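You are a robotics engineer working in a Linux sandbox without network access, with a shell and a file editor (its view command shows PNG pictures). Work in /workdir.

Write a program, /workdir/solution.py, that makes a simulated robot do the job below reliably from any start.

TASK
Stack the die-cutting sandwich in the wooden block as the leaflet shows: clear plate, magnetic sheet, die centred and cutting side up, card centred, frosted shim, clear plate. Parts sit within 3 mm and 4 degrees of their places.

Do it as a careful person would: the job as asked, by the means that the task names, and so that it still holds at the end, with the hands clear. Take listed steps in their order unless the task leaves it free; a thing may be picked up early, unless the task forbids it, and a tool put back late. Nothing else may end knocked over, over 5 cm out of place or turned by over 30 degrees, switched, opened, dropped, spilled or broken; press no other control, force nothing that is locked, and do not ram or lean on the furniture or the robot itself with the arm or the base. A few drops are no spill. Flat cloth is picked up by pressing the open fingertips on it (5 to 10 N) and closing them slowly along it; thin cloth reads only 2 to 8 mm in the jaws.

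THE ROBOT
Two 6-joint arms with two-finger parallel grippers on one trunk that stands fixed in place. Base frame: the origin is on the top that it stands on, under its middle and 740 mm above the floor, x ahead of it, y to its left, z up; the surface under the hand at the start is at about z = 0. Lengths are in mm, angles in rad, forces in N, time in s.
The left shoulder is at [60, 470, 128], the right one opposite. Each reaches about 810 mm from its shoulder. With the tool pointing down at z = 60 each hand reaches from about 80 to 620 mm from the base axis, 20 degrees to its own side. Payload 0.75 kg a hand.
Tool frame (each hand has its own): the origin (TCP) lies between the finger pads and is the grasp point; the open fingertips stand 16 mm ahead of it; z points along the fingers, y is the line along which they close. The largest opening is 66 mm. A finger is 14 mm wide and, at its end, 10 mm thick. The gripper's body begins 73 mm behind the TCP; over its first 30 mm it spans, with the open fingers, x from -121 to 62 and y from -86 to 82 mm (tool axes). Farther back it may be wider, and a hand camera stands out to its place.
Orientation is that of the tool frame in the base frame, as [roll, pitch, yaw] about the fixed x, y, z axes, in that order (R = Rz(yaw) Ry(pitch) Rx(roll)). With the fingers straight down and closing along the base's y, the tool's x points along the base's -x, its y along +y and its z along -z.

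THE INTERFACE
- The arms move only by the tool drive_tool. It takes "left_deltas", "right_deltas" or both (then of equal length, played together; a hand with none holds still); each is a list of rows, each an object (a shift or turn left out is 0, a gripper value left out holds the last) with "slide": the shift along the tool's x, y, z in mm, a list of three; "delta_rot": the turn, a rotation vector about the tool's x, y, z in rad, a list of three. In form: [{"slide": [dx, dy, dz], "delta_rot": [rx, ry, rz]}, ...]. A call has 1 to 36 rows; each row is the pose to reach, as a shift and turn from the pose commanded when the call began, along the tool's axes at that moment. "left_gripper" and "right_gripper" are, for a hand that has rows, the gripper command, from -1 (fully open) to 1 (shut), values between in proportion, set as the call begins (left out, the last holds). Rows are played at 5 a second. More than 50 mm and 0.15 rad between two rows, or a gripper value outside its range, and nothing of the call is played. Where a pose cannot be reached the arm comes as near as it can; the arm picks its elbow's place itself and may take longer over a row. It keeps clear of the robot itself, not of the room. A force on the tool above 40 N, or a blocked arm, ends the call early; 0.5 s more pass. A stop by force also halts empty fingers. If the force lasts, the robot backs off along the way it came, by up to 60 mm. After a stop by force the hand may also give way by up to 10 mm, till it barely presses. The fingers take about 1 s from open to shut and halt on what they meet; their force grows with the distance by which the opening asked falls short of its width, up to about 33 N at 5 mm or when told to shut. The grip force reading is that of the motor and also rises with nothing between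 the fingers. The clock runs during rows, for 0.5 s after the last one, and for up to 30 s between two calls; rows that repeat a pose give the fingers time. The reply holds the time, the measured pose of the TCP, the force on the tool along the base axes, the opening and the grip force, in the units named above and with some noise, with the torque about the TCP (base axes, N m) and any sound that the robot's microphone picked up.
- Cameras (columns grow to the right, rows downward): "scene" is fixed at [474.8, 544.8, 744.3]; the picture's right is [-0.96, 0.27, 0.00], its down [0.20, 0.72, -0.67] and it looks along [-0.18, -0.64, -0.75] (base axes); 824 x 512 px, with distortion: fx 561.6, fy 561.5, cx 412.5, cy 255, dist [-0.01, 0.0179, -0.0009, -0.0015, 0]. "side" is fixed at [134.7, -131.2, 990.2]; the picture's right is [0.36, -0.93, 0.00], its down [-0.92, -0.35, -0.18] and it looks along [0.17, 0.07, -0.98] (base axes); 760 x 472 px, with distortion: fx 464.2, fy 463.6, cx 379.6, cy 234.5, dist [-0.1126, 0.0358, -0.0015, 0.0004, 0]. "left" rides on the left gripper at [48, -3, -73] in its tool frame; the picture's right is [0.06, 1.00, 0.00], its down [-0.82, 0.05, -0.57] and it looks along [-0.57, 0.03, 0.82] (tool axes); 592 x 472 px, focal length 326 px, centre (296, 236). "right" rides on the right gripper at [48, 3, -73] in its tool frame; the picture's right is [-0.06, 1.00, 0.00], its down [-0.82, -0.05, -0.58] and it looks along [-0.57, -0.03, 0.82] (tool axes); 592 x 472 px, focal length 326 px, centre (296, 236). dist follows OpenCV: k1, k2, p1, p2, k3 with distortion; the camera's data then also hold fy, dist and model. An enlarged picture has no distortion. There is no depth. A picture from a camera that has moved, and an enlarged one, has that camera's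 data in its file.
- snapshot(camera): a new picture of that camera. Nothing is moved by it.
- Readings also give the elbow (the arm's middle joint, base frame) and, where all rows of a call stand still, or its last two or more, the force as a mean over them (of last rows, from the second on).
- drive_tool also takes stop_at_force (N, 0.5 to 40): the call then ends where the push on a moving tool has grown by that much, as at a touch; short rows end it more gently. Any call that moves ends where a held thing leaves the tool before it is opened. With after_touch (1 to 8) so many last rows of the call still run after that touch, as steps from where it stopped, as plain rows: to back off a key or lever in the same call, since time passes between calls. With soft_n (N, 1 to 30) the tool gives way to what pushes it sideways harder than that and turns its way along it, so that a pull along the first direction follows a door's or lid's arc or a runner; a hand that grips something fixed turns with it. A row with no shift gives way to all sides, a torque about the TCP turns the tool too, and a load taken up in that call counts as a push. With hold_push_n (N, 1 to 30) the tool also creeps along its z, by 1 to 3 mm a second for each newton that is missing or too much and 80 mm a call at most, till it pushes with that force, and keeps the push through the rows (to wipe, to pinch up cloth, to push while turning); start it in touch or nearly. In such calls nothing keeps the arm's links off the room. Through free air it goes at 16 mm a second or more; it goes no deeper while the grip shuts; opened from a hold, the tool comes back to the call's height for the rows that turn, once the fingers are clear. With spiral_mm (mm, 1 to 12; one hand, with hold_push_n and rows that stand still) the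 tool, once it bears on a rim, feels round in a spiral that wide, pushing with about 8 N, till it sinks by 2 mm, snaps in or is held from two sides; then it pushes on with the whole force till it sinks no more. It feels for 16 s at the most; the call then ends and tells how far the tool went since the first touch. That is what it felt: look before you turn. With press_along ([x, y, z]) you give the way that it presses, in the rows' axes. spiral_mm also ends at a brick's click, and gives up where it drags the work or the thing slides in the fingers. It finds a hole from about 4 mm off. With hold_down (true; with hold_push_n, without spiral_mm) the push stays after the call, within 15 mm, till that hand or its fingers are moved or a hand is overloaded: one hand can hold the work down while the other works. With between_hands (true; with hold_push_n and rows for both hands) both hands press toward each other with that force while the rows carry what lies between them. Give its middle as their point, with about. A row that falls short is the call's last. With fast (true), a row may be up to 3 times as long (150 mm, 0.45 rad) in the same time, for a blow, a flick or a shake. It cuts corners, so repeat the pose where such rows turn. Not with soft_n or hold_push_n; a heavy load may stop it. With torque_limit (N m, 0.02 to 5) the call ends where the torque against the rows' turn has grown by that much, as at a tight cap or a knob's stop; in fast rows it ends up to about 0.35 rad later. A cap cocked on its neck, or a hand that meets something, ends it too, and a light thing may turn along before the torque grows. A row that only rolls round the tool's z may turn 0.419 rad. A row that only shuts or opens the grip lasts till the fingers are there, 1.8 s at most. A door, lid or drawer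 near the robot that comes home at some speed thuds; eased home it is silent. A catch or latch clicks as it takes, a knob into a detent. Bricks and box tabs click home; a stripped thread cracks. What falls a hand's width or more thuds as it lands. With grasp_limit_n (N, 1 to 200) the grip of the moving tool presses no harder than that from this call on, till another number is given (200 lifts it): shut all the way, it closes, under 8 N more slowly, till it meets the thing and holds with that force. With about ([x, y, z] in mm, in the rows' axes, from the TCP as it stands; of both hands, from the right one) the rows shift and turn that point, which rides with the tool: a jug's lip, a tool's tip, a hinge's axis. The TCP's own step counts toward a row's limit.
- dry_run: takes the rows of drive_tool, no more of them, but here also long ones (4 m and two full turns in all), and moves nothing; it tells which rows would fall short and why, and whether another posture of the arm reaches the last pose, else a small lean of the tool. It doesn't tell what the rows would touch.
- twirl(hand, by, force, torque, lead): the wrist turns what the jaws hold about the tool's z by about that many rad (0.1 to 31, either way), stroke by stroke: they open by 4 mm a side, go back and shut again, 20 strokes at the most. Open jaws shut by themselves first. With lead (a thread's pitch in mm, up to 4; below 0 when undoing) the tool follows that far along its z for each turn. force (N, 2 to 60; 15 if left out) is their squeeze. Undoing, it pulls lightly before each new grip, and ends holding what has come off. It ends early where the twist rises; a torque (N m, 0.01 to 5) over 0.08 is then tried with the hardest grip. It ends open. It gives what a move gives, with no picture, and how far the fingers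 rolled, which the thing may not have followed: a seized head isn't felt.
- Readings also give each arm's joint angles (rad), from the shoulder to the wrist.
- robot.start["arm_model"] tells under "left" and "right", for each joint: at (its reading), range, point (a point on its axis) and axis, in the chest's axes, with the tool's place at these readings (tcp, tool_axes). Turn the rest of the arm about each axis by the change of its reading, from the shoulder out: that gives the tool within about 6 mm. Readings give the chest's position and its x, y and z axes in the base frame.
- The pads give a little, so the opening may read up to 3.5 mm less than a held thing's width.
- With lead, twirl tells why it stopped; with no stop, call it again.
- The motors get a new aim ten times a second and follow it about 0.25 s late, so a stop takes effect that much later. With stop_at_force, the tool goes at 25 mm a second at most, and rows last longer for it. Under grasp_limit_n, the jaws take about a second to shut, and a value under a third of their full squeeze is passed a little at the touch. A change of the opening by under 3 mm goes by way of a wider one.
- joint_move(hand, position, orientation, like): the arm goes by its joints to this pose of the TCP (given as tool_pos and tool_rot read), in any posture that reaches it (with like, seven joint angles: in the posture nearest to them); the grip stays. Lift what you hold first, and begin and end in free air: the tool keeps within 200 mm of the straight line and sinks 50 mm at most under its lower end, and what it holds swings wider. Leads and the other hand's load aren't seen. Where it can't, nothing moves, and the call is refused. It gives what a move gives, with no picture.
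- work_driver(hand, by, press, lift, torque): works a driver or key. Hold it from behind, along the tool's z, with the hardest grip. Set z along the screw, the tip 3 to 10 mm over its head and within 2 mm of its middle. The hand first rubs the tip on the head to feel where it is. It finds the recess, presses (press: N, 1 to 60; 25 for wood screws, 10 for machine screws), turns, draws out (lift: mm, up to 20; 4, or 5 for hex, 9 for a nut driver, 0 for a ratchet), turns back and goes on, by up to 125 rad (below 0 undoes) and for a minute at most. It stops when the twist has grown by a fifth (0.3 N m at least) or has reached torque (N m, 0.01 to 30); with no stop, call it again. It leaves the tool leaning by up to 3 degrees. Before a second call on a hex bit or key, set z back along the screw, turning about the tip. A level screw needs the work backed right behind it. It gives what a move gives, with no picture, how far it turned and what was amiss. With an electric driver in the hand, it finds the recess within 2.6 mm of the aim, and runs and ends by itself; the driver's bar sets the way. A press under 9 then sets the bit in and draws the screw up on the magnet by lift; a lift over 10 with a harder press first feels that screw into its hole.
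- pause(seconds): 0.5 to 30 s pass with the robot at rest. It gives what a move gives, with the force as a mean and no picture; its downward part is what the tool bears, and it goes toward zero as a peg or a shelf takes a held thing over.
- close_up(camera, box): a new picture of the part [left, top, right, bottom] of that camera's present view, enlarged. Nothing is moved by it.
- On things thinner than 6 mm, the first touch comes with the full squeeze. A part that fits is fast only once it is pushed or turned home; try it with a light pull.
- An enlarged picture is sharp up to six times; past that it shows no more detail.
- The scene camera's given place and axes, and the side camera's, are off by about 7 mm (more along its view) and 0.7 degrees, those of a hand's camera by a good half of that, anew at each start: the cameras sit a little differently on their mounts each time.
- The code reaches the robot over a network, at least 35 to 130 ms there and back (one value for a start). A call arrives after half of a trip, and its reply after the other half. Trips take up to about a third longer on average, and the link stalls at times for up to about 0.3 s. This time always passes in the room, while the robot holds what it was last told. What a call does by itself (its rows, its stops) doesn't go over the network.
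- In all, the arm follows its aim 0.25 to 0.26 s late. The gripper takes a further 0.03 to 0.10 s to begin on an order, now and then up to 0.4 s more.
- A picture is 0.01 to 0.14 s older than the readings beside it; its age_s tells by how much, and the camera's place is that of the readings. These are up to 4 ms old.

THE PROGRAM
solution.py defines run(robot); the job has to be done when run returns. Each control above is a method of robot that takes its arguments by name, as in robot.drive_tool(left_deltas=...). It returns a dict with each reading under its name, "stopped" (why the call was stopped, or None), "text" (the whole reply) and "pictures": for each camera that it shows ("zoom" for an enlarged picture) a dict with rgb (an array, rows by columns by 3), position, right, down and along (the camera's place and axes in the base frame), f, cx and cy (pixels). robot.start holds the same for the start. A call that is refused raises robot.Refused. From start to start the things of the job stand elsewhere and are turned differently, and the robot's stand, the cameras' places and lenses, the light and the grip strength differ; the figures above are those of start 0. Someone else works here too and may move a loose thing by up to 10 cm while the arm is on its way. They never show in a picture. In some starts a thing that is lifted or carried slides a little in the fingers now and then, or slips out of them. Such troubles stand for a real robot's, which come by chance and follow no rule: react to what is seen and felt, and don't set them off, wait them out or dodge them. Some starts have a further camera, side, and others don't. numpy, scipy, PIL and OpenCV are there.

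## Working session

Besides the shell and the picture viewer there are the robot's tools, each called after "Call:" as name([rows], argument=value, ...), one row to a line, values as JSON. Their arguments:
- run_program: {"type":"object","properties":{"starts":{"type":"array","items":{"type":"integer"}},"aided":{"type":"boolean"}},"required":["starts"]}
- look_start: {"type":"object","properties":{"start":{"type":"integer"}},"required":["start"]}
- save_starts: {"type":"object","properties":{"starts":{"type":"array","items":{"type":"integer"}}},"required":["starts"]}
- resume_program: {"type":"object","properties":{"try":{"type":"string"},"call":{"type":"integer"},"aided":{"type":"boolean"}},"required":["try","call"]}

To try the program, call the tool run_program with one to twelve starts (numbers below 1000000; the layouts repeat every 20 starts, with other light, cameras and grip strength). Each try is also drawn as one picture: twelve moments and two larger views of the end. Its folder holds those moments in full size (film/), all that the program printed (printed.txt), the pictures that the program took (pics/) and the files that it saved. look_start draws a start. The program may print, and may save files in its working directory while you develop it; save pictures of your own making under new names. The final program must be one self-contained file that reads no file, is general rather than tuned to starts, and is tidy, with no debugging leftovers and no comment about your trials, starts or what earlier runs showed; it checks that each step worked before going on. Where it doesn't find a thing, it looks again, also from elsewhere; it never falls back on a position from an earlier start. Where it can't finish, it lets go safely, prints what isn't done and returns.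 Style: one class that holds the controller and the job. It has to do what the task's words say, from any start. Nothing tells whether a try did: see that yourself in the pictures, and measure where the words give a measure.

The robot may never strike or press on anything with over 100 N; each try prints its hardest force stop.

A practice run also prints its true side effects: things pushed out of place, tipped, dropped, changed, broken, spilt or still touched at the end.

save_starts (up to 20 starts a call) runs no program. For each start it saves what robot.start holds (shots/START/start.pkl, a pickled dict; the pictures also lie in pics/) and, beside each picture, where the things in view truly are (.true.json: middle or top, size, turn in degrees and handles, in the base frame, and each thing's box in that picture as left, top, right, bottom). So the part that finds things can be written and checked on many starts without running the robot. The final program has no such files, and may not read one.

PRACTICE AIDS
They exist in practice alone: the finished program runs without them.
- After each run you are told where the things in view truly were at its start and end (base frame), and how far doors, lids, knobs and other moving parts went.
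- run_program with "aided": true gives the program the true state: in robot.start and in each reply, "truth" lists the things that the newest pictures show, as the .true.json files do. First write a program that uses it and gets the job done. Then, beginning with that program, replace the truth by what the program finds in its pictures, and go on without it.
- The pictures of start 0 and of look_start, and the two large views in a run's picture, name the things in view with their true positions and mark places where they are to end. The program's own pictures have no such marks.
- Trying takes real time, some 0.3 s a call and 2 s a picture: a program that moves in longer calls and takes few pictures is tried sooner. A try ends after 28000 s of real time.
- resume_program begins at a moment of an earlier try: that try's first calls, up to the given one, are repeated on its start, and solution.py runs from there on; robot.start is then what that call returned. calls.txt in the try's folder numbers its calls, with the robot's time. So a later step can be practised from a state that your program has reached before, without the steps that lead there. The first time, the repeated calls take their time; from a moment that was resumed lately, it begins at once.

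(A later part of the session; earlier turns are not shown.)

```bash
cd /workdir && cat vis.py
```

```text
SIZE = {"plate": (152, 56, 3), "magnet": (152, 56, 1), "die": (42, 42, 2), "card": (76, 52, 1), "shim": (152, 56, 1),
        "block": (190, 84, 43)}
BLOCK_BOXES = [((-95, -42, 0), (95, 42, 16)), ((-76, -21, 16), (76, 21, 26)),
               ((76.8, -37.8, 16), (90.8, 37.8, 43)), ((61, 28.8, 16), (76.8, 37.8, 43))]
BLOCK_EDGES = [((63, 37.8, 43), (89, 37.8, 43)), ((90.8, 1, 43), (90.8, 36, 43)), ((63, 31.8, 43), (78, 31.8, 43)),
               ((79.8, 1, 43), (79.8, 30, 43)), ((61, 33, 43), (61, 37, 43)), ((2, 41.65, 15.65), (90, 41.65, 15.65)),
               ((94.65, 1, 15.65), (94.65, 38, 15.65)), ((61, 37.8, 20), (61, 37.8, 41)), ((90.8, 37.8, 20), (90.8, 37.8, 41))]
MIRRORS = np.array([(1, 1, 1), (-1, 1, 1), (1, -1, 1), (-1, -1, 1)])
MAT_HALF = np.array([150, 310, 4.5])
RISER = 8.0


def boxes(kind, pose, margin=0.0):
    """The solid parts of a thing, each as the pose of its middle and its half size."""
    if kind == "block":
        corners = {tuple(np.sort(np.array(box) * m, axis=0).ravel()) for box in BLOCK_BOXES for m in MIRRORS}
        corners = [np.reshape(c, (2, 3)) for c in corners]
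    else:
        corners = [np.array([(-0.5, -0.5, 0), (0.5, 0.5, 1)]) * SIZE[kind]]
    return [(pose @ shift(*c.mean(0)), (c[1] - c[0]) / 2 + margin) for c in corners]


def risers(kind, home):
    """The small blocks on which a part lies at first."""
    apart, length, width = {"die": (0, 22, 22), "card": (20, 8, 32)}.get(kind, (45, 10, 36))
    return [(home @ shift(side * apart, 0, -RISER / 2), np.array([length, width, RISER]) / 2) for side in (-1, 1)]


def crossing(solid, start, way):
    """At which multiples of their ways some lines enter and leave a solid."""
    pose, half = solid
    start, way = carry(inverse(pose), start), way @ pose[:3, :3] + 1e-9
    a, b = (-half - start) / way, (half - start) / way
    return np.minimum(a, b).max(-1), np.maximum(a, b).min(-1)


def heights(solids, points, margin=0.0):
    """The height of the highest solid, or else of the table, within a margin round each point's plumb line."""
    top = np.full(points.shape[:-1], -2 * MAT_HALF[2])
    for pose, half in solids:
        enter, leave = crossing((pose, half + (margin, margin, 0)), points * (1, 1, 0), np.array([0, 0, 1.0]))
        top = np.where(enter < leave, np.maximum(top, leave), top)
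    return top


def resting(kind, pose, solids):
    """The pose in which a thing comes to lie when it is let down on the solids at this place."""
    flat = level(*pose[:2, 3], 0, yaw_of(pose))
    if kind == "block":
        return flat
    points = np.mgrid[-1:1:31j, -1:1:15j, 0:1].reshape(3, -1).T * (np.array(SIZE[kind]) / 2 - 1.5)
    points = points[np.linalg.norm(points, axis=1) < (20 if kind == "die" else np.inf)]
    dx, dy, z = linprog([0, 0, 1], -(points + (0, 0, 1)), -heights(solids, carry(flat, points)), bounds=(None, None)).x
    return flat @ frame(turn([np.arctan(dy), -np.arctan(dx), 0]), (0, 0, z))


def die_outline():
    """Points on the die's scallops and on its snowflake, one arm of which lies along y, with the edges' directions."""
    edges = [(17.7 * lobe + 3.3 * lobe * way, lobe * way) for lobe in np.exp(1j * np.radians([-20, 0, 20])) for way in np.exp([-0.8j, 0, 0.8j])]
    for side in (-1j, 1j):
        branch = np.exp(0.84 * side)
        edges += [(r + 1.15 * side, -side) for r in (3.5, 5, 6.5, 13.2, 14.4)]
        edges += [(8.5 + (r + 1.15 * side) * branch, -side * branch) for r in (2, 4)] + [(8.5 + 6.1 * branch, -branch)]
    places, normals = (np.outer(1j * np.exp(1j * np.pi * np.arange(6) / 3), column).ravel() for column in zip(*edges, (15.7, -1)))
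    return np.c_[places.real, places.imag, np.full(len(places), 1.2)], np.c_[-normals.imag, normals.real, np.zeros(len(places))]


def outline(kind, eye):
    """Points on the edges of a thing as seen from eye (its own frame), with the edges' directions."""
    length, width, height = SIZE[kind]
    if kind == "die":
        return die_outline()
    u, v = length / 2, width / 2
    lines = [((1, v, height), (u - 6, v, height), 3.0), ((u, v - 6, height), (u, 0.75, height), 1.5)]
    if kind == "block":
        lines = [(a, b, 4.0 if b[0] - a[0] > 50 else 2.0) for a, b in BLOCK_EDGES]
    points, runs = [], []
    for (a, b, pitch), m in itertools.product(lines, MIRRORS):
        way = np.subtract(b, a)
        points.append(np.linspace(a, b, int(np.linalg.norm(way) / pitch) + 1) * m)
        runs.append(np.tile(-unit(way) * m * m.prod(), (len(points[-1]), 1)))
    points, runs = np.vstack(points), np.vstack(runs)
    if kind != "block":
        points[(np.cross(runs, (0, 0, 1)) * (eye - points)).sum(1) > 0, 2] = 0
    return points, runs


def in_sight(pic, points, solids=()):
    """Which points lie in the picture, hidden neither by the solids nor by the fingers."""
    seen = carry(inverse(pic["pose"]), points)
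    uv = pixels(pic, seen)
    clear = (seen[:, 2] > 20) & (uv > 3).all(1) & (uv < np.subtract(pic["rgb"].shape[1::-1], 3)).all(1)
    for solid in solids:
        enter, leave = crossing(solid, pic["pose"][:3, 3], points - pic["pose"][:3, 3])
        clear &= enter >= np.minimum(leave, 1)
    for side in (-1, 1) if "mount" in pic else ():
        rim = carry(inverse(pic["mount"]), (FINGER_OUTLINE + (0, pic["gap"] / 2, 0)) * (1, side, 1))
        walls = side * unit(np.cross(rim[[0, 2, 3]], rim[[1, 3, 4]]))
        clear &= (unit(seen) @ walls.T).max(1) > 0.015
    return clear


def tones(pic):
    """Lightness, redness and blueness of each pixel, as logarithms relative to the mat's colour."""
    if "tones" not in pic:
        whole = pic.get("whole", pic["rgb"])
        mat = mat_mask(whole)
        usual = np.median(whole[mat], axis=0) if mat.sum() > 500 else np.array([60, 125, 85])
        r, g, b = cv2.split(np.log((cv2.GaussianBlur(pic["rgb"].astype(np.float32), (0, 0), 0.8) + 3) / np.float32(usual + 3)))
        pic["tones"] = cv2.merge([g, r - g, b - g])
    return pic["tones"]


def likeness(kind, tone):
    """How much, from 0 to 1, these tones look like a thing of this kind."""
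    light, red, blue = np.moveaxis(tone, -1, 0)
    if kind == "block":
        return ramp(red - blue, 0.25, 0.8) * ramp(red, 0.2, 0.45)
    if kind == "card":
        return ramp(blue - 0.5 * red, 0.08, 0.2) * ramp(red, 0.45, 0.25) * ramp(light, -0.7, -0.3)
    if kind == "magnet":
        return ramp(red, 0.15, 0.4) * ramp(light, -0.2, -0.55) * ramp(blue, -0.05, 0.1)
    if kind == "plate":
        return ramp(red + blue, -0.1, 0.4)
    return ramp(red, 0.15, 0.35) * ramp(blue, -0.02, 0.1) * ramp(light, *((-0.3, 0.1) if kind == "shim" else (-0.8, -0.4)))


def steel(pic):
    return np.float32(likeness("die", tones(pic)) * np.exp(np.minimum(tones(pic)[..., 0], 0.3)))


def die_near(pic, pose, radius):
    """The pose, in the same plane and turned by at most 30 degrees, at which the die's pattern shows best."""
    span = int(2 * radius) + 46
    places = np.mgrid[-span:span + 1, -span:span + 1, 2:3][..., 0].transpose(1, 2, 0) / 2
    image = cv2.GaussianBlur(sample(steel(pic), pixels(pic, carry(inverse(pic["pose"]) @ pose, places))), (0, 0), 1.0)
    points, runs = die_outline()
    yaws, scores = np.radians(np.arange(-30, 30, 2.5)), []
    for yaw in yaws:
        pattern = np.zeros((93, 93), np.float32)
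        for side in (-1, 1):
            at = np.rint(2 * carry(level(0, 0, 0, yaw), points + side * np.cross((0, 0, 1), runs))).astype(int) + 46
            np.add.at(pattern, (at[:, 0], at[:, 1]), side)
        scores.append(cv2.matchTemplate(image, pattern, cv2.TM_CCORR))
    k, x, y = np.unravel_index(np.argmax(scores), np.shape(scores))
    return pose @ level((x + 46 - span) / 2, (y + 46 - span) / 2, 0, yaws[k])


def edge_strength(pic, kind, uv, normal, offsets, veiled):
    """How much of an edge of this kind of thing lies at each offset (pixels, outward) from each place."""
    def across(image, gap):
        places = [uv[:, None] + normal[:, None] * (offsets + side * gap)[:, None] for side in (-1, 1)]
        along = np.c_[-normal[:, 1], normal[:, 0]][:, None]
        return [sum(sample(image, p + k * along) for k in (-1.5, 0, 1.5)) / 3 for p in places]

    if "soft" not in pic:
        pic["soft"] = cv2.GaussianBlur(pic["rgb"].astype(np.float32), (0, 0), 0.8)
    if veiled:
        light, red, _ = np.moveaxis(np.subtract(*across(cv2.GaussianBlur(tones(pic), (0, 0), 1.0), 1.5)), -1, 0)
        return np.maximum(-red, 0) * (np.abs(light) < 0.08) / 0.012
    if kind == "plate":
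        inner, outer = across(tones(pic), 1.5)
        wide = np.mean([np.subtract(*across(tones(pic), gap))[..., 2] for gap in (3.0, 4.5, 6.0)], axis=0)
        bluer = (inner - outer)[..., 2] * np.clip(0.1 + wide / 0.06, 0.1, 1) / 0.04
        dimmer = np.minimum((outer - inner)[..., 0] / 0.1, 1.5) * ramp(outer[..., 0], 0.2, 0.4) * ramp(inner[..., 0], -0.05, 0.1)
        return np.maximum(np.maximum(bluer, dimmer), 0)
    if kind == "die":
        inner, outer = across(steel(pic), 1.25)
        return 5 * np.maximum(inner - outer, 0) / (inner + 0.3)
    inner, outer = across(tones(pic), 2.5)
    belongs = 1.0 if kind == "block" else 0.15 + 0.85 * likeness(kind, inner)
    inner, outer = across(pic["soft"], 1.0)
    return belongs * np.linalg.norm(inner - outer, axis=-1) / 22


def fit(pics, kind, pose, reach, solids=(), veiled=False):
    """The pose, within reach (shift and turn along the thing's own axes), at which its edges meet the pictures' best,
    and the share of the edges in sight that do so."""
    reach = np.array(reach, float)
    if kind == "die":
        pose, reach = die_near(pics[0], pose, reach[0]), np.minimum(reach, (1, 1, 2, 0.2, 0.2, 0.04))
    free = np.nonzero(reach)[0]
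    rng = np.random.default_rng(0)

    def placed(step):
        return pose @ nudged(np.eye(4), step)

    def observe(step, span, pitch):
        rows, T = [], placed(step)
        for pic in pics:
            view = inverse(pic["pose"]) @ T
            points, runs = outline(kind, inverse(view)[:3, 3])
            keep = in_sight(pic, carry(T, points), list(solids) + (boxes(kind, T, -0.3) if kind == "block" else []))
            points, runs = points[keep], runs[keep]
            uv = pixels(pic, carry(view, points))
            t = unit(pixels(pic, carry(view, points + 0.1 * runs)) - uv)
            normal = np.c_[-t[:, 1], t[:, 0]]
            J = np.array([((pixels(pic, carry(inverse(pic["pose"]) @ placed(step + 1e-4 * e), points)) - uv) * normal).sum(1) / 1e-4
                          for e in np.eye(6)[free]]).T
            if kind == "plate":
                rim = np.abs(((pixels(pic, carry(view, points + (0, 0, 3))) - uv) * normal).sum(1, keepdims=True))
                uv = uv + normal * np.clip(1.1 - 0.2 * rim, 0, 1)  # a narrow rim blurs outward
            if keep.any():
                rows.append((edge_strength(pic, kind, uv, normal, np.arange(-span, span + 0.01, pitch), veiled), J, np.rint(runs[:, 0])))
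        return [np.concatenate(column) for column in zip(*rows)] if sum(len(row[1]) for row in rows) >= 20 else None

    step = np.zeros(6)
    for share in (1.0, 0.25):
        seen = observe(step, 90, 1.0)
        if seen is None:
            return pose, 0.0
        strength, J, _ = seen
        strength = np.tanh(strength / 1.5)
        tries = rng.uniform(-1, 1, (12000, len(free))) * reach[free] * share
        for blur, scatter in ((2.0, 0.1), (1.2, 0.04), (0.6, 0.015), (0.3, 0.0)):
            table = cv2.GaussianBlur(strength, (0, 1), blur)
            at = np.clip(np.rint(tries @ J.T).astype(int) + 90, 0, 180)
            score = table[np.arange(len(J)), at].mean(1) - 0.02 * (((tries + step[free]) / reach[free]) ** 2).mean(1)
            best = tries[np.argsort(-score)[:150]]
            tries = np.vstack([best, np.repeat(best, 20, 0) + rng.normal(0, scatter, (3000, len(free))) * reach[free] * share])
        step[free] += best[0]
    rough = 0.7 * pics[0]["f"] / np.linalg.norm(twist(pose, pics[0]["pose"])[:3]) if kind == "die" else 1.0
    prior = np.diag(reach[free] ** -2.0)
    for span in np.array((3.0, 2.5, 2.0, 2.0)) * rough:
        seen = observe(step, span, 0.125)
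        if seen is None:
            return pose, 0.0
        strength, J, side = seen
        miss, peak = strength.argmax(1) * 0.125 - span, np.tanh(strength.max(1) / 1.5)
        peak[np.abs(miss) > span - 0.1] = 0
        change = np.zeros(len(free))
        for _ in range(5):
            w = peak ** 2 / (1 + ((miss - J @ change) / (0.3 * span)) ** 2) ** 2
            change = np.linalg.solve(J.T @ (J * w[:, None]) + prior, J.T @ (w * miss) - prior @ step[free])
        step[free] += change
    met = (peak > 0.3) & (np.abs(miss - J @ change) < (1.6 if kind == "plate" else 1.2 * rough))
    groups = [side < 2] if kind == "die" else [side == 0, side != 0] if kind in ("block", "plate") else [side == 0, side > 0, side < 0]
    return placed(step), min(met[group].sum() / max(group.sum(), 10) for group in groups)


def flattened(pic, middle, radius, z, solids=(), pitch=2.0):
    """The picture's tones laid on a level square, which of them are in sight, and their places."""
    axis = np.arange(-radius, radius + 0.1, pitch)
    places = np.dstack([*np.meshgrid(middle[0] + axis, middle[1] + axis), np.full((len(axis),) * 2, z)])
    seen = in_sight(pic, places.reshape(-1, 3), solids).reshape(places.shape[:2])
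    return sample(tones(pic), pixels(pic, carry(inverse(pic["pose"]), places))), seen, places


def mat_pose(pic, middle):
    """The middle and turn of the mat, or None."""
    tone, seen, places = flattened(pic, middle, 560, 0.0)
    green = seen & (np.abs(tone[..., 1]) < 0.25) & (np.abs(tone[..., 2]) < 0.18) & (np.abs(tone[..., 0]) < 0.9)
    count, labels, stats, _ = cv2.connectedComponentsWithStats(cv2.morphologyEx(green.astype(np.uint8), cv2.MORPH_OPEN, np.ones((3, 3))))
    if count < 2 or stats[1:, -1].max() < 10000:
        return None
    centre, _, angle = cv2.minAreaRect(places[labels == 1 + np.argmax(stats[1:, -1]), :2].astype(np.float32))
    return level(*centre, 0, wrap(np.radians(angle), np.pi / 2))


def grid_repeat(pic, scene):
    """The shift, by whole bold squares of the grid, that makes a hand's picture agree best with the scene's."""
    def layout(picture, middle):
        tone, seen, _ = flattened(picture, middle, 240, 4.0, pitch=4.0)
        return cv2.GaussianBlur(np.clip(tone[..., 1], 0, 0.4), (0, 0), 1.5), seen

    middle = carry(pic["pose"], (0, 0, 200))
    own, seen = layout(pic, middle)
    steps = [np.array((x, y, 0)) for x in (-50, 0, 50) for y in (-50, 0, 50)]
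    return min(steps, key=lambda step: np.abs(own - layout(scene, middle + step)[0])[seen].mean())


def search(pic, kind, middle, radius, z, solids=()):
    """The likeliest level poses of a thing within radius of a place, each with its score."""
    height = SIZE[kind][2]
    tone, seen, places = flattened(pic, middle, radius + SIZE[kind][0] / 2 + 10, z + height / 2, solids)
    like = likeness(kind, tone)
    if kind == "plate":
        seen &= cv2.erode(((np.abs(tone[..., 1]) < 0.42) & (np.abs(tone[..., 2]) < 0.22)).astype(np.uint8), np.ones((3, 3))) > 0
        like = 3 * (like - 0.2)
    like, seen = (like * seen).astype(np.float32), seen.astype(np.float32)
    sight = np.r_[middle[:2], z] - pic["pose"][:3, 3]
    cube = np.array(list(itertools.product((-1, 1), repeat=3)))
    yaws, scores = np.arange(0, np.pi, np.pi / 30)[:1 if kind == "die" else None], []
    half_span = int(0.3 * SIZE[kind][0] + (26 if kind == "block" else 10))
    for yaw in yaws:
        shape = np.zeros((2 * half_span + 1,) * 2, np.uint8)
        for pose, half in boxes(kind, level(0, 0, -height / 2, yaw)):
            corners = carry(pose, outline(kind, sight)[0] - (0, 0, 1) if kind == "die" else cube * half)
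            corners = (corners - np.outer(corners[:, 2] / sight[2], sight))[:, :2] / 2 + half_span
            cv2.fillConvexPoly(shape, cv2.convexHull(np.int32(corners * 16)), 1, shift=4)
        ring = np.float32(cv2.dilate(shape, np.ones((9, 9))) - shape)
        inside = np.float32(shape - cv2.erode(shape, np.ones((9, 9))) if kind in ("block", "plate") else shape)
        within, around, known = (cv2.filter2D(image, -1, k / k.sum(), borderType=cv2.BORDER_CONSTANT)
                                 for image, k in ((like, inside), (like, ring), (seen, ring)))
        scores.append(within - np.maximum(around, 0) / np.maximum(known, 0.5))
    best, turned = np.max(scores, 0), yaws[np.argmax(scores, 0)]
    best[np.linalg.norm(places[..., :2] - middle[:2], axis=-1) > radius] = -1
    found = []
    for _ in range(4):
        at = np.unravel_index(np.argmax(best), best.shape)
        found.append((best[at], level(*places[at][:2], z, turned[at])))
        best[np.linalg.norm(places - places[at], axis=-1) < 50] = -1
    return found


def edge_tables(pic, kind):
    """For 24 outward directions, how much of an edge of this kind of thing lies at each place along and across them."""
    if kind not in pic:
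        centre, steps = np.array([pic["cx"], pic["cy"]]), np.arange(-390, 390)
        normals = [np.array([np.cos(angle), np.sin(angle)]) for angle in np.arange(24) * np.pi / 12]
        tables = [edge_strength(pic, kind, centre + np.outer(steps[::3], (-n[1], n[0])), np.tile(n, (260, 1)), steps, False) for n in normals]
        pic[kind] = np.tanh(np.float32(tables) / 1.5)
    return pic[kind]


def hunt(pics, kind, middle, radius, solids, screens, allowed):
    """The likeliest poses, level or leaning, of a part that has fallen within radius of a place, the best first."""
    rng, span = np.random.default_rng(0), radius + 100
    grid = np.mgrid[-span:span:3, -span:span:3, 1:66:8].transpose(1, 2, 3, 0) + (*middle[:2], 0)
    relief = heights(solids, grid[:, :, 0], -1.0)
    in_view = [in_sight(pic, grid.reshape(-1, 3), screens).reshape(grid.shape[:3]) for pic in pics]
    half = np.array(SIZE[kind]) / 2
    under = np.mgrid[-1:1:11j, -1:1:5j, 0:1].reshape(3, -1).T * half
    if kind == "die":
        radial = carry(frame(), [(np.cos(angle), np.sin(angle), 0) for angle in np.arange(24) * np.pi / 12])
        points, runs, under = 20.3 * radial + (0, 0, 1), np.cross(radial, (0, 0, 1)), np.vstack([20 * radial[::2], 10 * radial[::4]])
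    else:
        points, runs = (column[::4] for column in outline(kind, (0, 0, 1000)))

    def placed(states, own):
        return np.float32(own) @ np.float32(Rotation.from_euler("xyz", states[:, 3:]).as_matrix()).transpose(0, 2, 1) + np.float32(states[:, None, :3])

    def cells(places):
        return tuple(np.clip(np.rint((places[..., i] - grid[0, 0, 0, i]) / pitch).astype(int), 0, grid.shape[i] - 1) for i, pitch in enumerate((3, 3, 8)))

    def gaps(states):
        places = placed(states, under)
        return places[..., 2] - relief[cells(places)[:2]]

    def score(states, blur):
        places, total = placed(states, np.vstack([points, points + runs])), 0.0
        for pic, visible in zip(pics, in_view):
            uv, ahead = np.split(pixels(pic, carry(inverse(pic["pose"]), places)) - (pic["cx"], pic["cy"]), 2, axis=1)
            k = np.rint(np.arctan2((ahead - uv)[..., 0], (uv - ahead)[..., 1]) * 12 / np.pi).astype(int) % 24
            turned = (uv[..., 0] + 1j * uv[..., 1]) * np.exp(-1j * np.pi / 12 * np.arange(24))[k] + 390.5 + 391.5j
            table = cv2.dilate(edge_tables(pic, kind).reshape(-1, 780), np.ones((1, 2 * int(blur) + 1)))
            table = cv2.GaussianBlur(table, (0, 1), blur).reshape(24, 260, 780)
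            met = table[k, np.clip(turned.imag / 3, 0, 259).astype(int), np.clip(turned.real, 0, 779).astype(int)]
            total += np.where(visible[cells(places[:, :len(points)])], met, 0.25).mean(1)
        return total / len(pics) - 0.02 * np.clip(np.abs(gaps(states).min(1)) - 3, 0, 6)

    states = rng.uniform(-1, 1, (int(2.5 * radius ** 2) + 4000, 6)) * (radius, radius, 0, 0, 0, np.pi / 2) + (*middle[:2], 0, 0, 0, 0)
    for softness in np.geomspace(12, 0.5, 14):
        gap = gaps(states)
        weight = np.exp((gap.min(1, keepdims=True) - gap) / softness)
        support = weight @ under[:, :2] / weight.sum(1, keepdims=True)
        states[:, [4, 3]] += np.clip(2 * softness * support / half[:2] ** 2 * (-1, 1), -0.25, 0.25)
    states[:, 2] -= gaps(states).min(1)
    states = np.vstack([states, (states * (1, 1, 0, 0, 0, 1))[states[:, 2] > 1][::3]])
    states = states[np.argsort(-score(states, 5.0))]
    states = states[np.sort(np.unique(np.floor(states / (14, 14, 14, 9, 9, 9 if kind == "die" else 0.3)), axis=0, return_index=True)[1])[:200]]
    for blur in (4.0, 4.0, 3.0, 3.0, 2.0, 2.0, 2.0, 1.5, 1.5, 1.0, 1.0, 1.0):
        steps = rng.normal(0, 0.7 * blur, (len(states), 40, 6)) * (rng.random((len(states), 40, 6)) < 0.6)
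        steps[:, 0] = 0
        tries = states[:, None] + steps / (1, 1, 1.5, half[1], 1.5 * half[0], half[0])
        scores = score(tries.reshape(-1, 6), blur).reshape(-1, 40)
        states = tries[np.arange(len(tries)), scores.argmax(1)]
    found = []
    for i in np.argsort(-scores.max(1)):
        pose = frame(Rotation.from_euler("xyz", states[i, 3:]).as_matrix(), states[i, :3])
        if allowed(pose) and all(np.linalg.norm(twist(pose, other)[:3]) > 8 for _, other in found):
            found.append((scores[i].max(), pose))
    return found[:4]


def rim_shows(pic, seat):
    """Whether a clear plate lies in this seat on the shim: its far rim then shows as a dim bluish band past the shim's end."""
    places = np.mgrid[66:81:0.25, -18:19:2, 3:4][..., 0].transpose(1, 2, 0)
    if (inverse(seat) @ pic["pose"])[0, 3] > 0:
        places = places * (-1, 1, 1)
    places = carry(seat, places)
    light, _, blue = sample(tones(pic), pixels(pic, carry(inverse(pic["pose"]), places))).mean(1).T
    band = 66 + np.nonzero((blue > blue[0] - 0.08) & (light < light[0] - 0.25))[0] / 4
    return in_sight(pic, places.reshape(-1, 3)).mean() > 0.9 and len(band) >= 4 and abs(band[-1] - 75.7) < 2.2
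```

```bash
cd /workdir && cat head.py arms.py
```

```text
STACK = ("lower plate", "magnet", "die", "card", "shim", "upper plate")
SEAT = dict(zip(STACK, (26, 29, 30, 32, 33, 34)))
GRIP_DEPTH = dict(zip(STACK, (7.0, 7.0, 5.5, 6.5, 7.0, 6.0)))
SQUEEZE = 20
RELEASE_GAP = 1.5
CARRY_HEIGHT = 64.0
WRIST_TO_TIP = 216.0
HALF_TURN = level(0, 0, 0, np.pi)


def kind_of(name):
    return name.split()[-1]


def offset(pose, place):
    """Shift and turn, along a place's own axes, from it to the pose of a symmetric thing."""
    pose = inverse(place) @ pose
    return twist(np.eye(4), pose if pose[0, 0] > 0 else pose @ HALF_TURN)


def near(pose, place, across, up=np.inf, tilt=np.inf):
    off = offset(pose, place)
    return np.hypot(*off[:2]) < across and abs(off[2]) < up and np.hypot(*off[3:5]) < tilt


def grip_on(along, lean, spin):
    """The tip frame in a part's frame, with the fingertips' lowest corners level with its underside."""
    return frame(turn([0, 0, spin]) @ turn([0, -lean, 0]) @ DOWN, (along, 0, 4.9 * abs(np.sin(lean))))


def hand_points(width, opening):
    """Points on the underside of the hand (tip frame), with the jaws anywhere from this width to so much wider."""
    fingers = [(x, side * (width / 2 + y), -up) for up in (0, 4, 9, 16, 26, 40) for side in (-1, 1)
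               for x in np.linspace(-4.9 - 0.364 * up, 4.9 + 0.2 * up, 3) for y in np.linspace(0, opening / 2 + 1.9 + 0.437 * up, 4)]
    return np.vstack([fingers, np.mgrid[-121:62:5j, -86:86:5j, -79:-78].reshape(3, -1).T])


class Sandwich:
    def __init__(self, robot):
        self.robot = robot
        self.state = robot.start
        self.first = robot.start["pictures"]
        self.model = robot.start["arm_model"]
        self.chest = np.array(robot.start["chest position"], float)
        self.base = shift(z=-2 * MAT_HALF[2])
        self.bias = {h: np.zeros(6) for h in HANDS}
        self.aim = {h: self.rest_aim(h) for h in HANDS}
        self.error = {h: np.zeros(6) for h in HANDS}
        self.nominal = {h: inverse(self.read(h)) @ camera_frame(self.first[h]) for h in HANDS}
        self.mount, self.swing_middle, self.parked = {}, {}, set()
        self.scene, self.anchored = None, False
        self.poses, self.homes, self.taken_from = {}, {}, {}
        self.placings = dict.fromkeys(STACK, 0)
        self.doubted = set()
        self.hand = self.held = self.hold = self.unsure = self.just_seen = None

    def note(self, *words):
        pass

    # The arms

    def read(self, hand):
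        R = Rotation.from_euler("xyz", self.state[hand + "_tool_rot"]).as_matrix()
        return frame(R, self.state[hand + "_tool_pos"]) @ shift(*TIP_IN_TOOL)

    def tip(self, hand):
        return nudged(self.base @ self.read(hand), self.error[hand])

    def to_base(self, hand, goal):
        return inverse(self.base) @ nudged(goal, -self.error[hand])

    def gap(self, hand):
        return self.state[hand + "_finger_gap"]

    def shoulder(self, hand):
        return self.chest + self.model[hand]["point"][1]

    def stretch(self, hand, goal):
        """Distance from the shoulder to the wrist with the tip at the goal."""
        return np.linalg.norm(carry(inverse(self.base) @ goal, (0, 0, -WRIST_TO_TIP)) - self.shoulder(hand))

    def outward(self, hand, pose):
        return unit((pose[:3, 3] - carry(self.base, self.shoulder(hand))) * (1, 1, 0))

    def facing(self, hand, pose, grip=frame(DOWN)):
        """The same pose of a symmetric thing, so turned that a hand with this grip on it faces away from the shoulder."""
        return pose if self.outward(hand, pose) @ (pose @ grip)[:3, 0] < 0 else pose @ HALF_TURN

    def jacobian(self, hand):
        model, angles = self.model[hand], self.state[hand + "_joint angles"]
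        T, tip, columns = frame(p=self.chest), self.read(hand)[:3, 3], []
        for i in JOINTS:
            axis, point = unit(np.array(model["axis"][i])), np.array(model["point"][i])
            now = T[:3, :3] @ axis
            columns.append(np.r_[np.cross(now, tip - carry(T, point)), now])
            R = turn(axis * (angles[i] - model["at"][i]))
            T = T @ frame(R, point - R @ point)
        return np.array(columns).T

    def lag(self, hand):
        """How far each joint's command is ahead of the joint."""
        return np.linalg.solve(self.jacobian(hand), twist(self.read(hand), self.aim[hand]))

    def friction(self, hand):
        """The middle and half width of the band of lags in which each joint sticks."""
        out = np.linalg.norm((self.read(hand)[:3, 3] - self.shoulder(hand))[:2])
        middle, band = np.array([(0, -0.048 * out, -5, 0, -3, 0), (5.5, 4 + 0.024 * out, 9.5, 4, 3, 5.5)]) / 1000
        return middle + self.bias[hand], band

    def rest_aim(self, hand):
        """The command under which the arm would rest where it is."""
        return nudged(self.read(hand), self.jacobian(hand) @ self.friction(hand)[0])

    def drive(self, hand, aims, **options):
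        """Play poses of the tip frame (base frame) as rows."""
        way = twist(self.aim[hand], aims[0])
        count = int(max(np.linalg.norm(way[:3]) / 25, np.linalg.norm(way[3:]) / 0.1)) + 1
        aims = [nudged(self.aim[hand], way * k / count) for k in range(1, count)] + aims
        tool = shift(*TIP_IN_TOOL)
        steps = [tool @ inverse(self.aim[hand]) @ aim @ inverse(tool) for aim in aims]
        rows = [{"slide": T[:3, 3].tolist(), "delta_rot": Rotation.from_matrix(T[:3, :3]).as_rotvec().tolist()} for T in steps]
        self.state = self.robot.drive_tool(**{hand + "_deltas": rows}, **options)
        self.aim[hand] = aims[-1]
        self.parked.discard(hand)
        if self.state["stopped"]:
            self.aim[hand] = self.read(hand)
            self.bias[hand] -= self.friction(hand)[0]  # a stopped arm is held where it is, sag included
            raise RuntimeError(f"the {hand} arm was stopped: {self.state['stopped']}")

    def travel(self, hand, goal, stride=40.0, **options):
        """Go straight to the goal through free air, to within about a centimetre."""
        start, goal = self.aim[hand], self.to_base(hand, goal)
        bearings = [np.arctan2(*(T[:3, 3] - self.shoulder(hand))[1::-1]) for T in (start, goal)]
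        wrists = [wrap(yaw_of(T) - np.pi - bearing) for T, bearing in zip((start, goal), bearings)]
        swing = wrap(bearings[1] - bearings[0]) + wrists[1] - wrists[0]
        out = np.linalg.norm((goal[:3, 3] - self.shoulder(hand))[:2])
        sag = out * (5e-5 * out - self.bias[hand][1])
        way = twist(start, frame(turn([0, 0, -swing]) @ goal[:3, :3], goal[:3, 3] + (0, 0, sag)))
        count = int(min(35, 2 + 1.5 * max(np.linalg.norm(way[:3]) / stride, (abs(swing) + np.linalg.norm(way[3:])) / 0.14)))
        eased = [t * t * (3 - 2 * t) for t in np.arange(1, count + 1) / count]
        self.drive(hand, [nudged(nudged(start, way * t), np.r_[0, 0, 0, 0, 0, swing * t]) for t in eased], **options)

    def align(self, hand, goal, within=1.0, tries=6):
        """Settle over a place with every joint's friction taken up the way that a descent from there will move it."""
        J, (middle, band) = self.jacobian(hand), self.friction(hand)
        sense = np.sign(np.linalg.solve(J, np.r_[0, 0, -1, 0, 0, 0] + 2e-5 * J @ (1, 0, 0, 1, 0, 1)))
        sense[:3] = 1
        lag = middle + sense * band
        for k in range(tries):
            J = self.jacobian(hand)
            aim = nudged(self.to_base(hand, goal), J @ lag)
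            self.drive(hand, [nudged(aim, -J @ (sense * band * back)) for back in (2.8, 2.8, 2.8, 1.4, 0.7, 0.3, 0, 0)])
            off = twist(self.tip(hand), goal)
            if off[2] < -22:
                raise RuntimeError(f"something is in the {hand} hand's way")
            lag = lag + (0.7 if k else 1.0) * np.linalg.solve(J, off)
            self.note("align", k, off[:3], np.degrees(off[3:]), self.lag(hand) * 1000)
            if np.max(np.abs(off) / (1.2, 1.2, 3, 0.007, 0.007, 0.005)) < within * (1 + 0.15 * k):
                break
        self.bias[hand] += 0.5 * np.clip(lag - middle - sense * band, -0.01, 0.01)
        self.swing_middle[hand] = self.lag(hand)[0] - band[0]

    def glide(self, hand, goal, stop=0.0):
        """Descend toward the goal in steps that turn no loaded joint back, till it is stop below or the hand is held up."""
        owed, stuck = 0.0, 0
        for _ in range(24):
            J, here, band = self.jacobian(hand), self.read(hand)[:3, 3], self.friction(hand)[1]
            off = self.to_base(hand, goal)[:3, 3] - here
            left = -off[2] - stop
            self.note("glide", off, np.degrees(twist(self.tip(hand), goal)[3:]), self.lag(hand) * 1000)
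            if left < 0.4:
                return
            drop = min(left, np.clip(0.5 * left, 1.3, 5.0))
            out, arm = unit((here - self.shoulder(hand)) * (1, 1, 0)), np.linalg.norm(J[:3, 0])
            sinking, reaching = (np.linalg.solve(J, np.r_[way, 0, 0, 0]) for way in ((0, 0, -drop), out))
            least = max(-0.8 * sinking[1] / reaching[1], -0.08 * sinking[2] / reaching[2], 0) if reaching[1] < 0 \
                else max(0.8 * sinking[1] / reaching[1], 0.05 * drop)
            radial = np.clip(0.7 * off @ out, -least, -0.8 * sinking[2] / reaching[2])
            swing = off @ J[:3, 0] / arm ** 2
            lead = np.sign(swing) * band[0] * (0.8 + 0.15 * stuck) + 0.7 * swing if abs(swing * arm) > 0.35 else 0.0
            step = np.r_[(0, 0, -drop) + radial * out, 0, 0, 0] + J[:, 0] * (self.swing_middle[hand] + lead - self.lag(hand)[0])
            self.drive(hand, [nudged(self.aim[hand], step * t) for t in (0.5, 1)])
            went = self.read(hand)[:3, 3] - here
            stuck = min(stuck + 1, 4) if lead and abs(went @ J[:3, 0]) < 0.15 * arm else 0
            owed = max(0.0, owed + drop + went[2])
            if owed > (4.5 if left < 2 else 9):
                return

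    def settle(self, hand):
        """End a descent by easing the shoulder, which would otherwise creep on."""
        self.drive(hand, [nudged(self.aim[hand], -0.5 * self.jacobian(hand)[:, 1] * self.friction(hand)[1][1])])
        self.note("settle", self.tip(hand)[:3, 3])

    def rise(self, hand, height, **options):
        """Go straight up after a descent, with the joints' friction turned round first."""
        J, (_, band) = self.jacobian(hand), self.friction(hand)
        lifting = np.linalg.solve(J, np.r_[0, 0, 1, 0, 0, 0])
        slack = J @ (band * (0, -1.2, -1.1, 0, 1.3 * np.sign(lifting[4]), 0))
        here = self.tip(hand)
        way = twist(self.read(hand), self.to_base(hand, self.in_reach(hand, shift(z=height) @ here)))
        count = int(5 + height / 12)
        shares = np.arange(-1 if options else 1, count + 1).clip(0) / count
        self.drive(hand, [nudged(self.aim[hand], slack * min(1, count * t / 2) + way * t * t) for t in shares], **options)
        self.note("rise", self.tip(hand)[:3, 3], self.gap(hand))

    def jaws(self, hand, gap, **options):
        return {hand + "_gripper": float(np.clip(1 - 2 * gap / FULL_GAP, -1, 1)), **options}

    def set_jaws(self, hand, gap, rows=5, **options):
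        self.drive(hand, [self.aim[hand]] * rows, **self.jaws(hand, gap, **options))
        self.note("jaws", self.tip(hand)[:3, 3])

    def park(self, hand):
        if hand not in self.parked:
            goal = self.base @ frame(DOWN, self.shoulder(hand) * (1, 1.04, 0) + (150, 0, 250))
            here = self.tip(hand)
            if here[2, 3] < 110:
                self.travel(hand, self.in_reach(hand, shift(z=120 - here[2, 3]) @ here))
            self.travel(hand, goal)
            self.parked.add(hand)

    def in_reach(self, hand, goal):
        return shift(*self.outward(hand, goal) * 1.1 * min(0.0, 580 - self.stretch(hand, goal))) @ goal

    def use(self, hand):
        for other in set(HANDS) - {hand}:
            self.park(other)
        self.hand = hand

    # The cameras

    def look(self, hand, detail=None):
        """A picture by the hand's camera, and an enlarged one round a point. The mat's grid tells where the hand truly is."""
        pic = self.robot.snapshot(camera=hand)["pictures"][hand]
        pics = [pic]
        guess = self.tip(hand) @ self.mount[hand]
        if detail is not None:
            size = np.array(pic["rgb"].shape[1::-1])
            corner = np.clip(pixels(pic, carry(inverse(guess), detail)) - size / 6, 0, size * 2 / 3)
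            pics.append(self.robot.close_up(camera=hand, box=np.r_[corner, corner + size / 3].astype(int).tolist())["pictures"]["zoom"])
        camera = camera_on_grid(pic, guess)
        if camera is not None:
            self.error[hand] = twist(self.base @ self.read(hand), camera @ inverse(self.mount[hand]))
            if not self.anchored:
                step = grid_repeat({**pic, "pose": camera, "gap": self.gap(hand), "mount": self.mount[hand]}, self.scene)
                self.note("anchor", self.error[hand][:2], step)
                self.base = shift(*self.error[hand][:2] + step[:2]) @ self.base
                self.error[hand][:2], self.anchored = 0, True
        for each in pics:
            each.update(pose=self.tip(hand) @ self.mount[hand] @ inverse(camera_frame(pic)) @ camera_frame(each), whole=pic["rgb"],
                        sure=camera is not None, gap=self.gap(hand), mount=self.mount[hand])
        return pics

    def calibrate(self, hand):
        """Find how the camera sits on the hand from where it sees the fingers."""
        pic = self.first[hand]
        for gap in (56, 46, FULL_GAP, None):
            self.mount[hand] = camera_on_hand(pic, self.nominal[hand], self.gap(hand))
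            if self.mount[hand] is not None:
                return
            if gap is None:
                raise RuntimeError(f"the {hand} camera doesn't show the fingers clearly")
            self.set_jaws(hand, gap)
            pic = self.robot.snapshot(camera=hand)["pictures"][hand]

    def overview(self):
        """The scene camera's picture with both arms out of the way."""
        for hand in HANDS:
            self.park(hand)
        height, width = self.first["scene"]["rgb"].shape[:2]
        pic = self.robot.close_up(camera="scene", box=[0, 0, width, height])["pictures"]["zoom"]
        pic["pose"] = self.base @ camera_frame(pic)
        mat = mat_pose(pic, carry(self.base, (300, 0, 0)))
        if mat is None:
            raise RuntimeError("the mat isn't in sight")
        if not self.anchored:
            self.base = inverse(mat) @ self.base
        pic["pose"] = inverse(mat) @ pic["pose"]
        return pic
```

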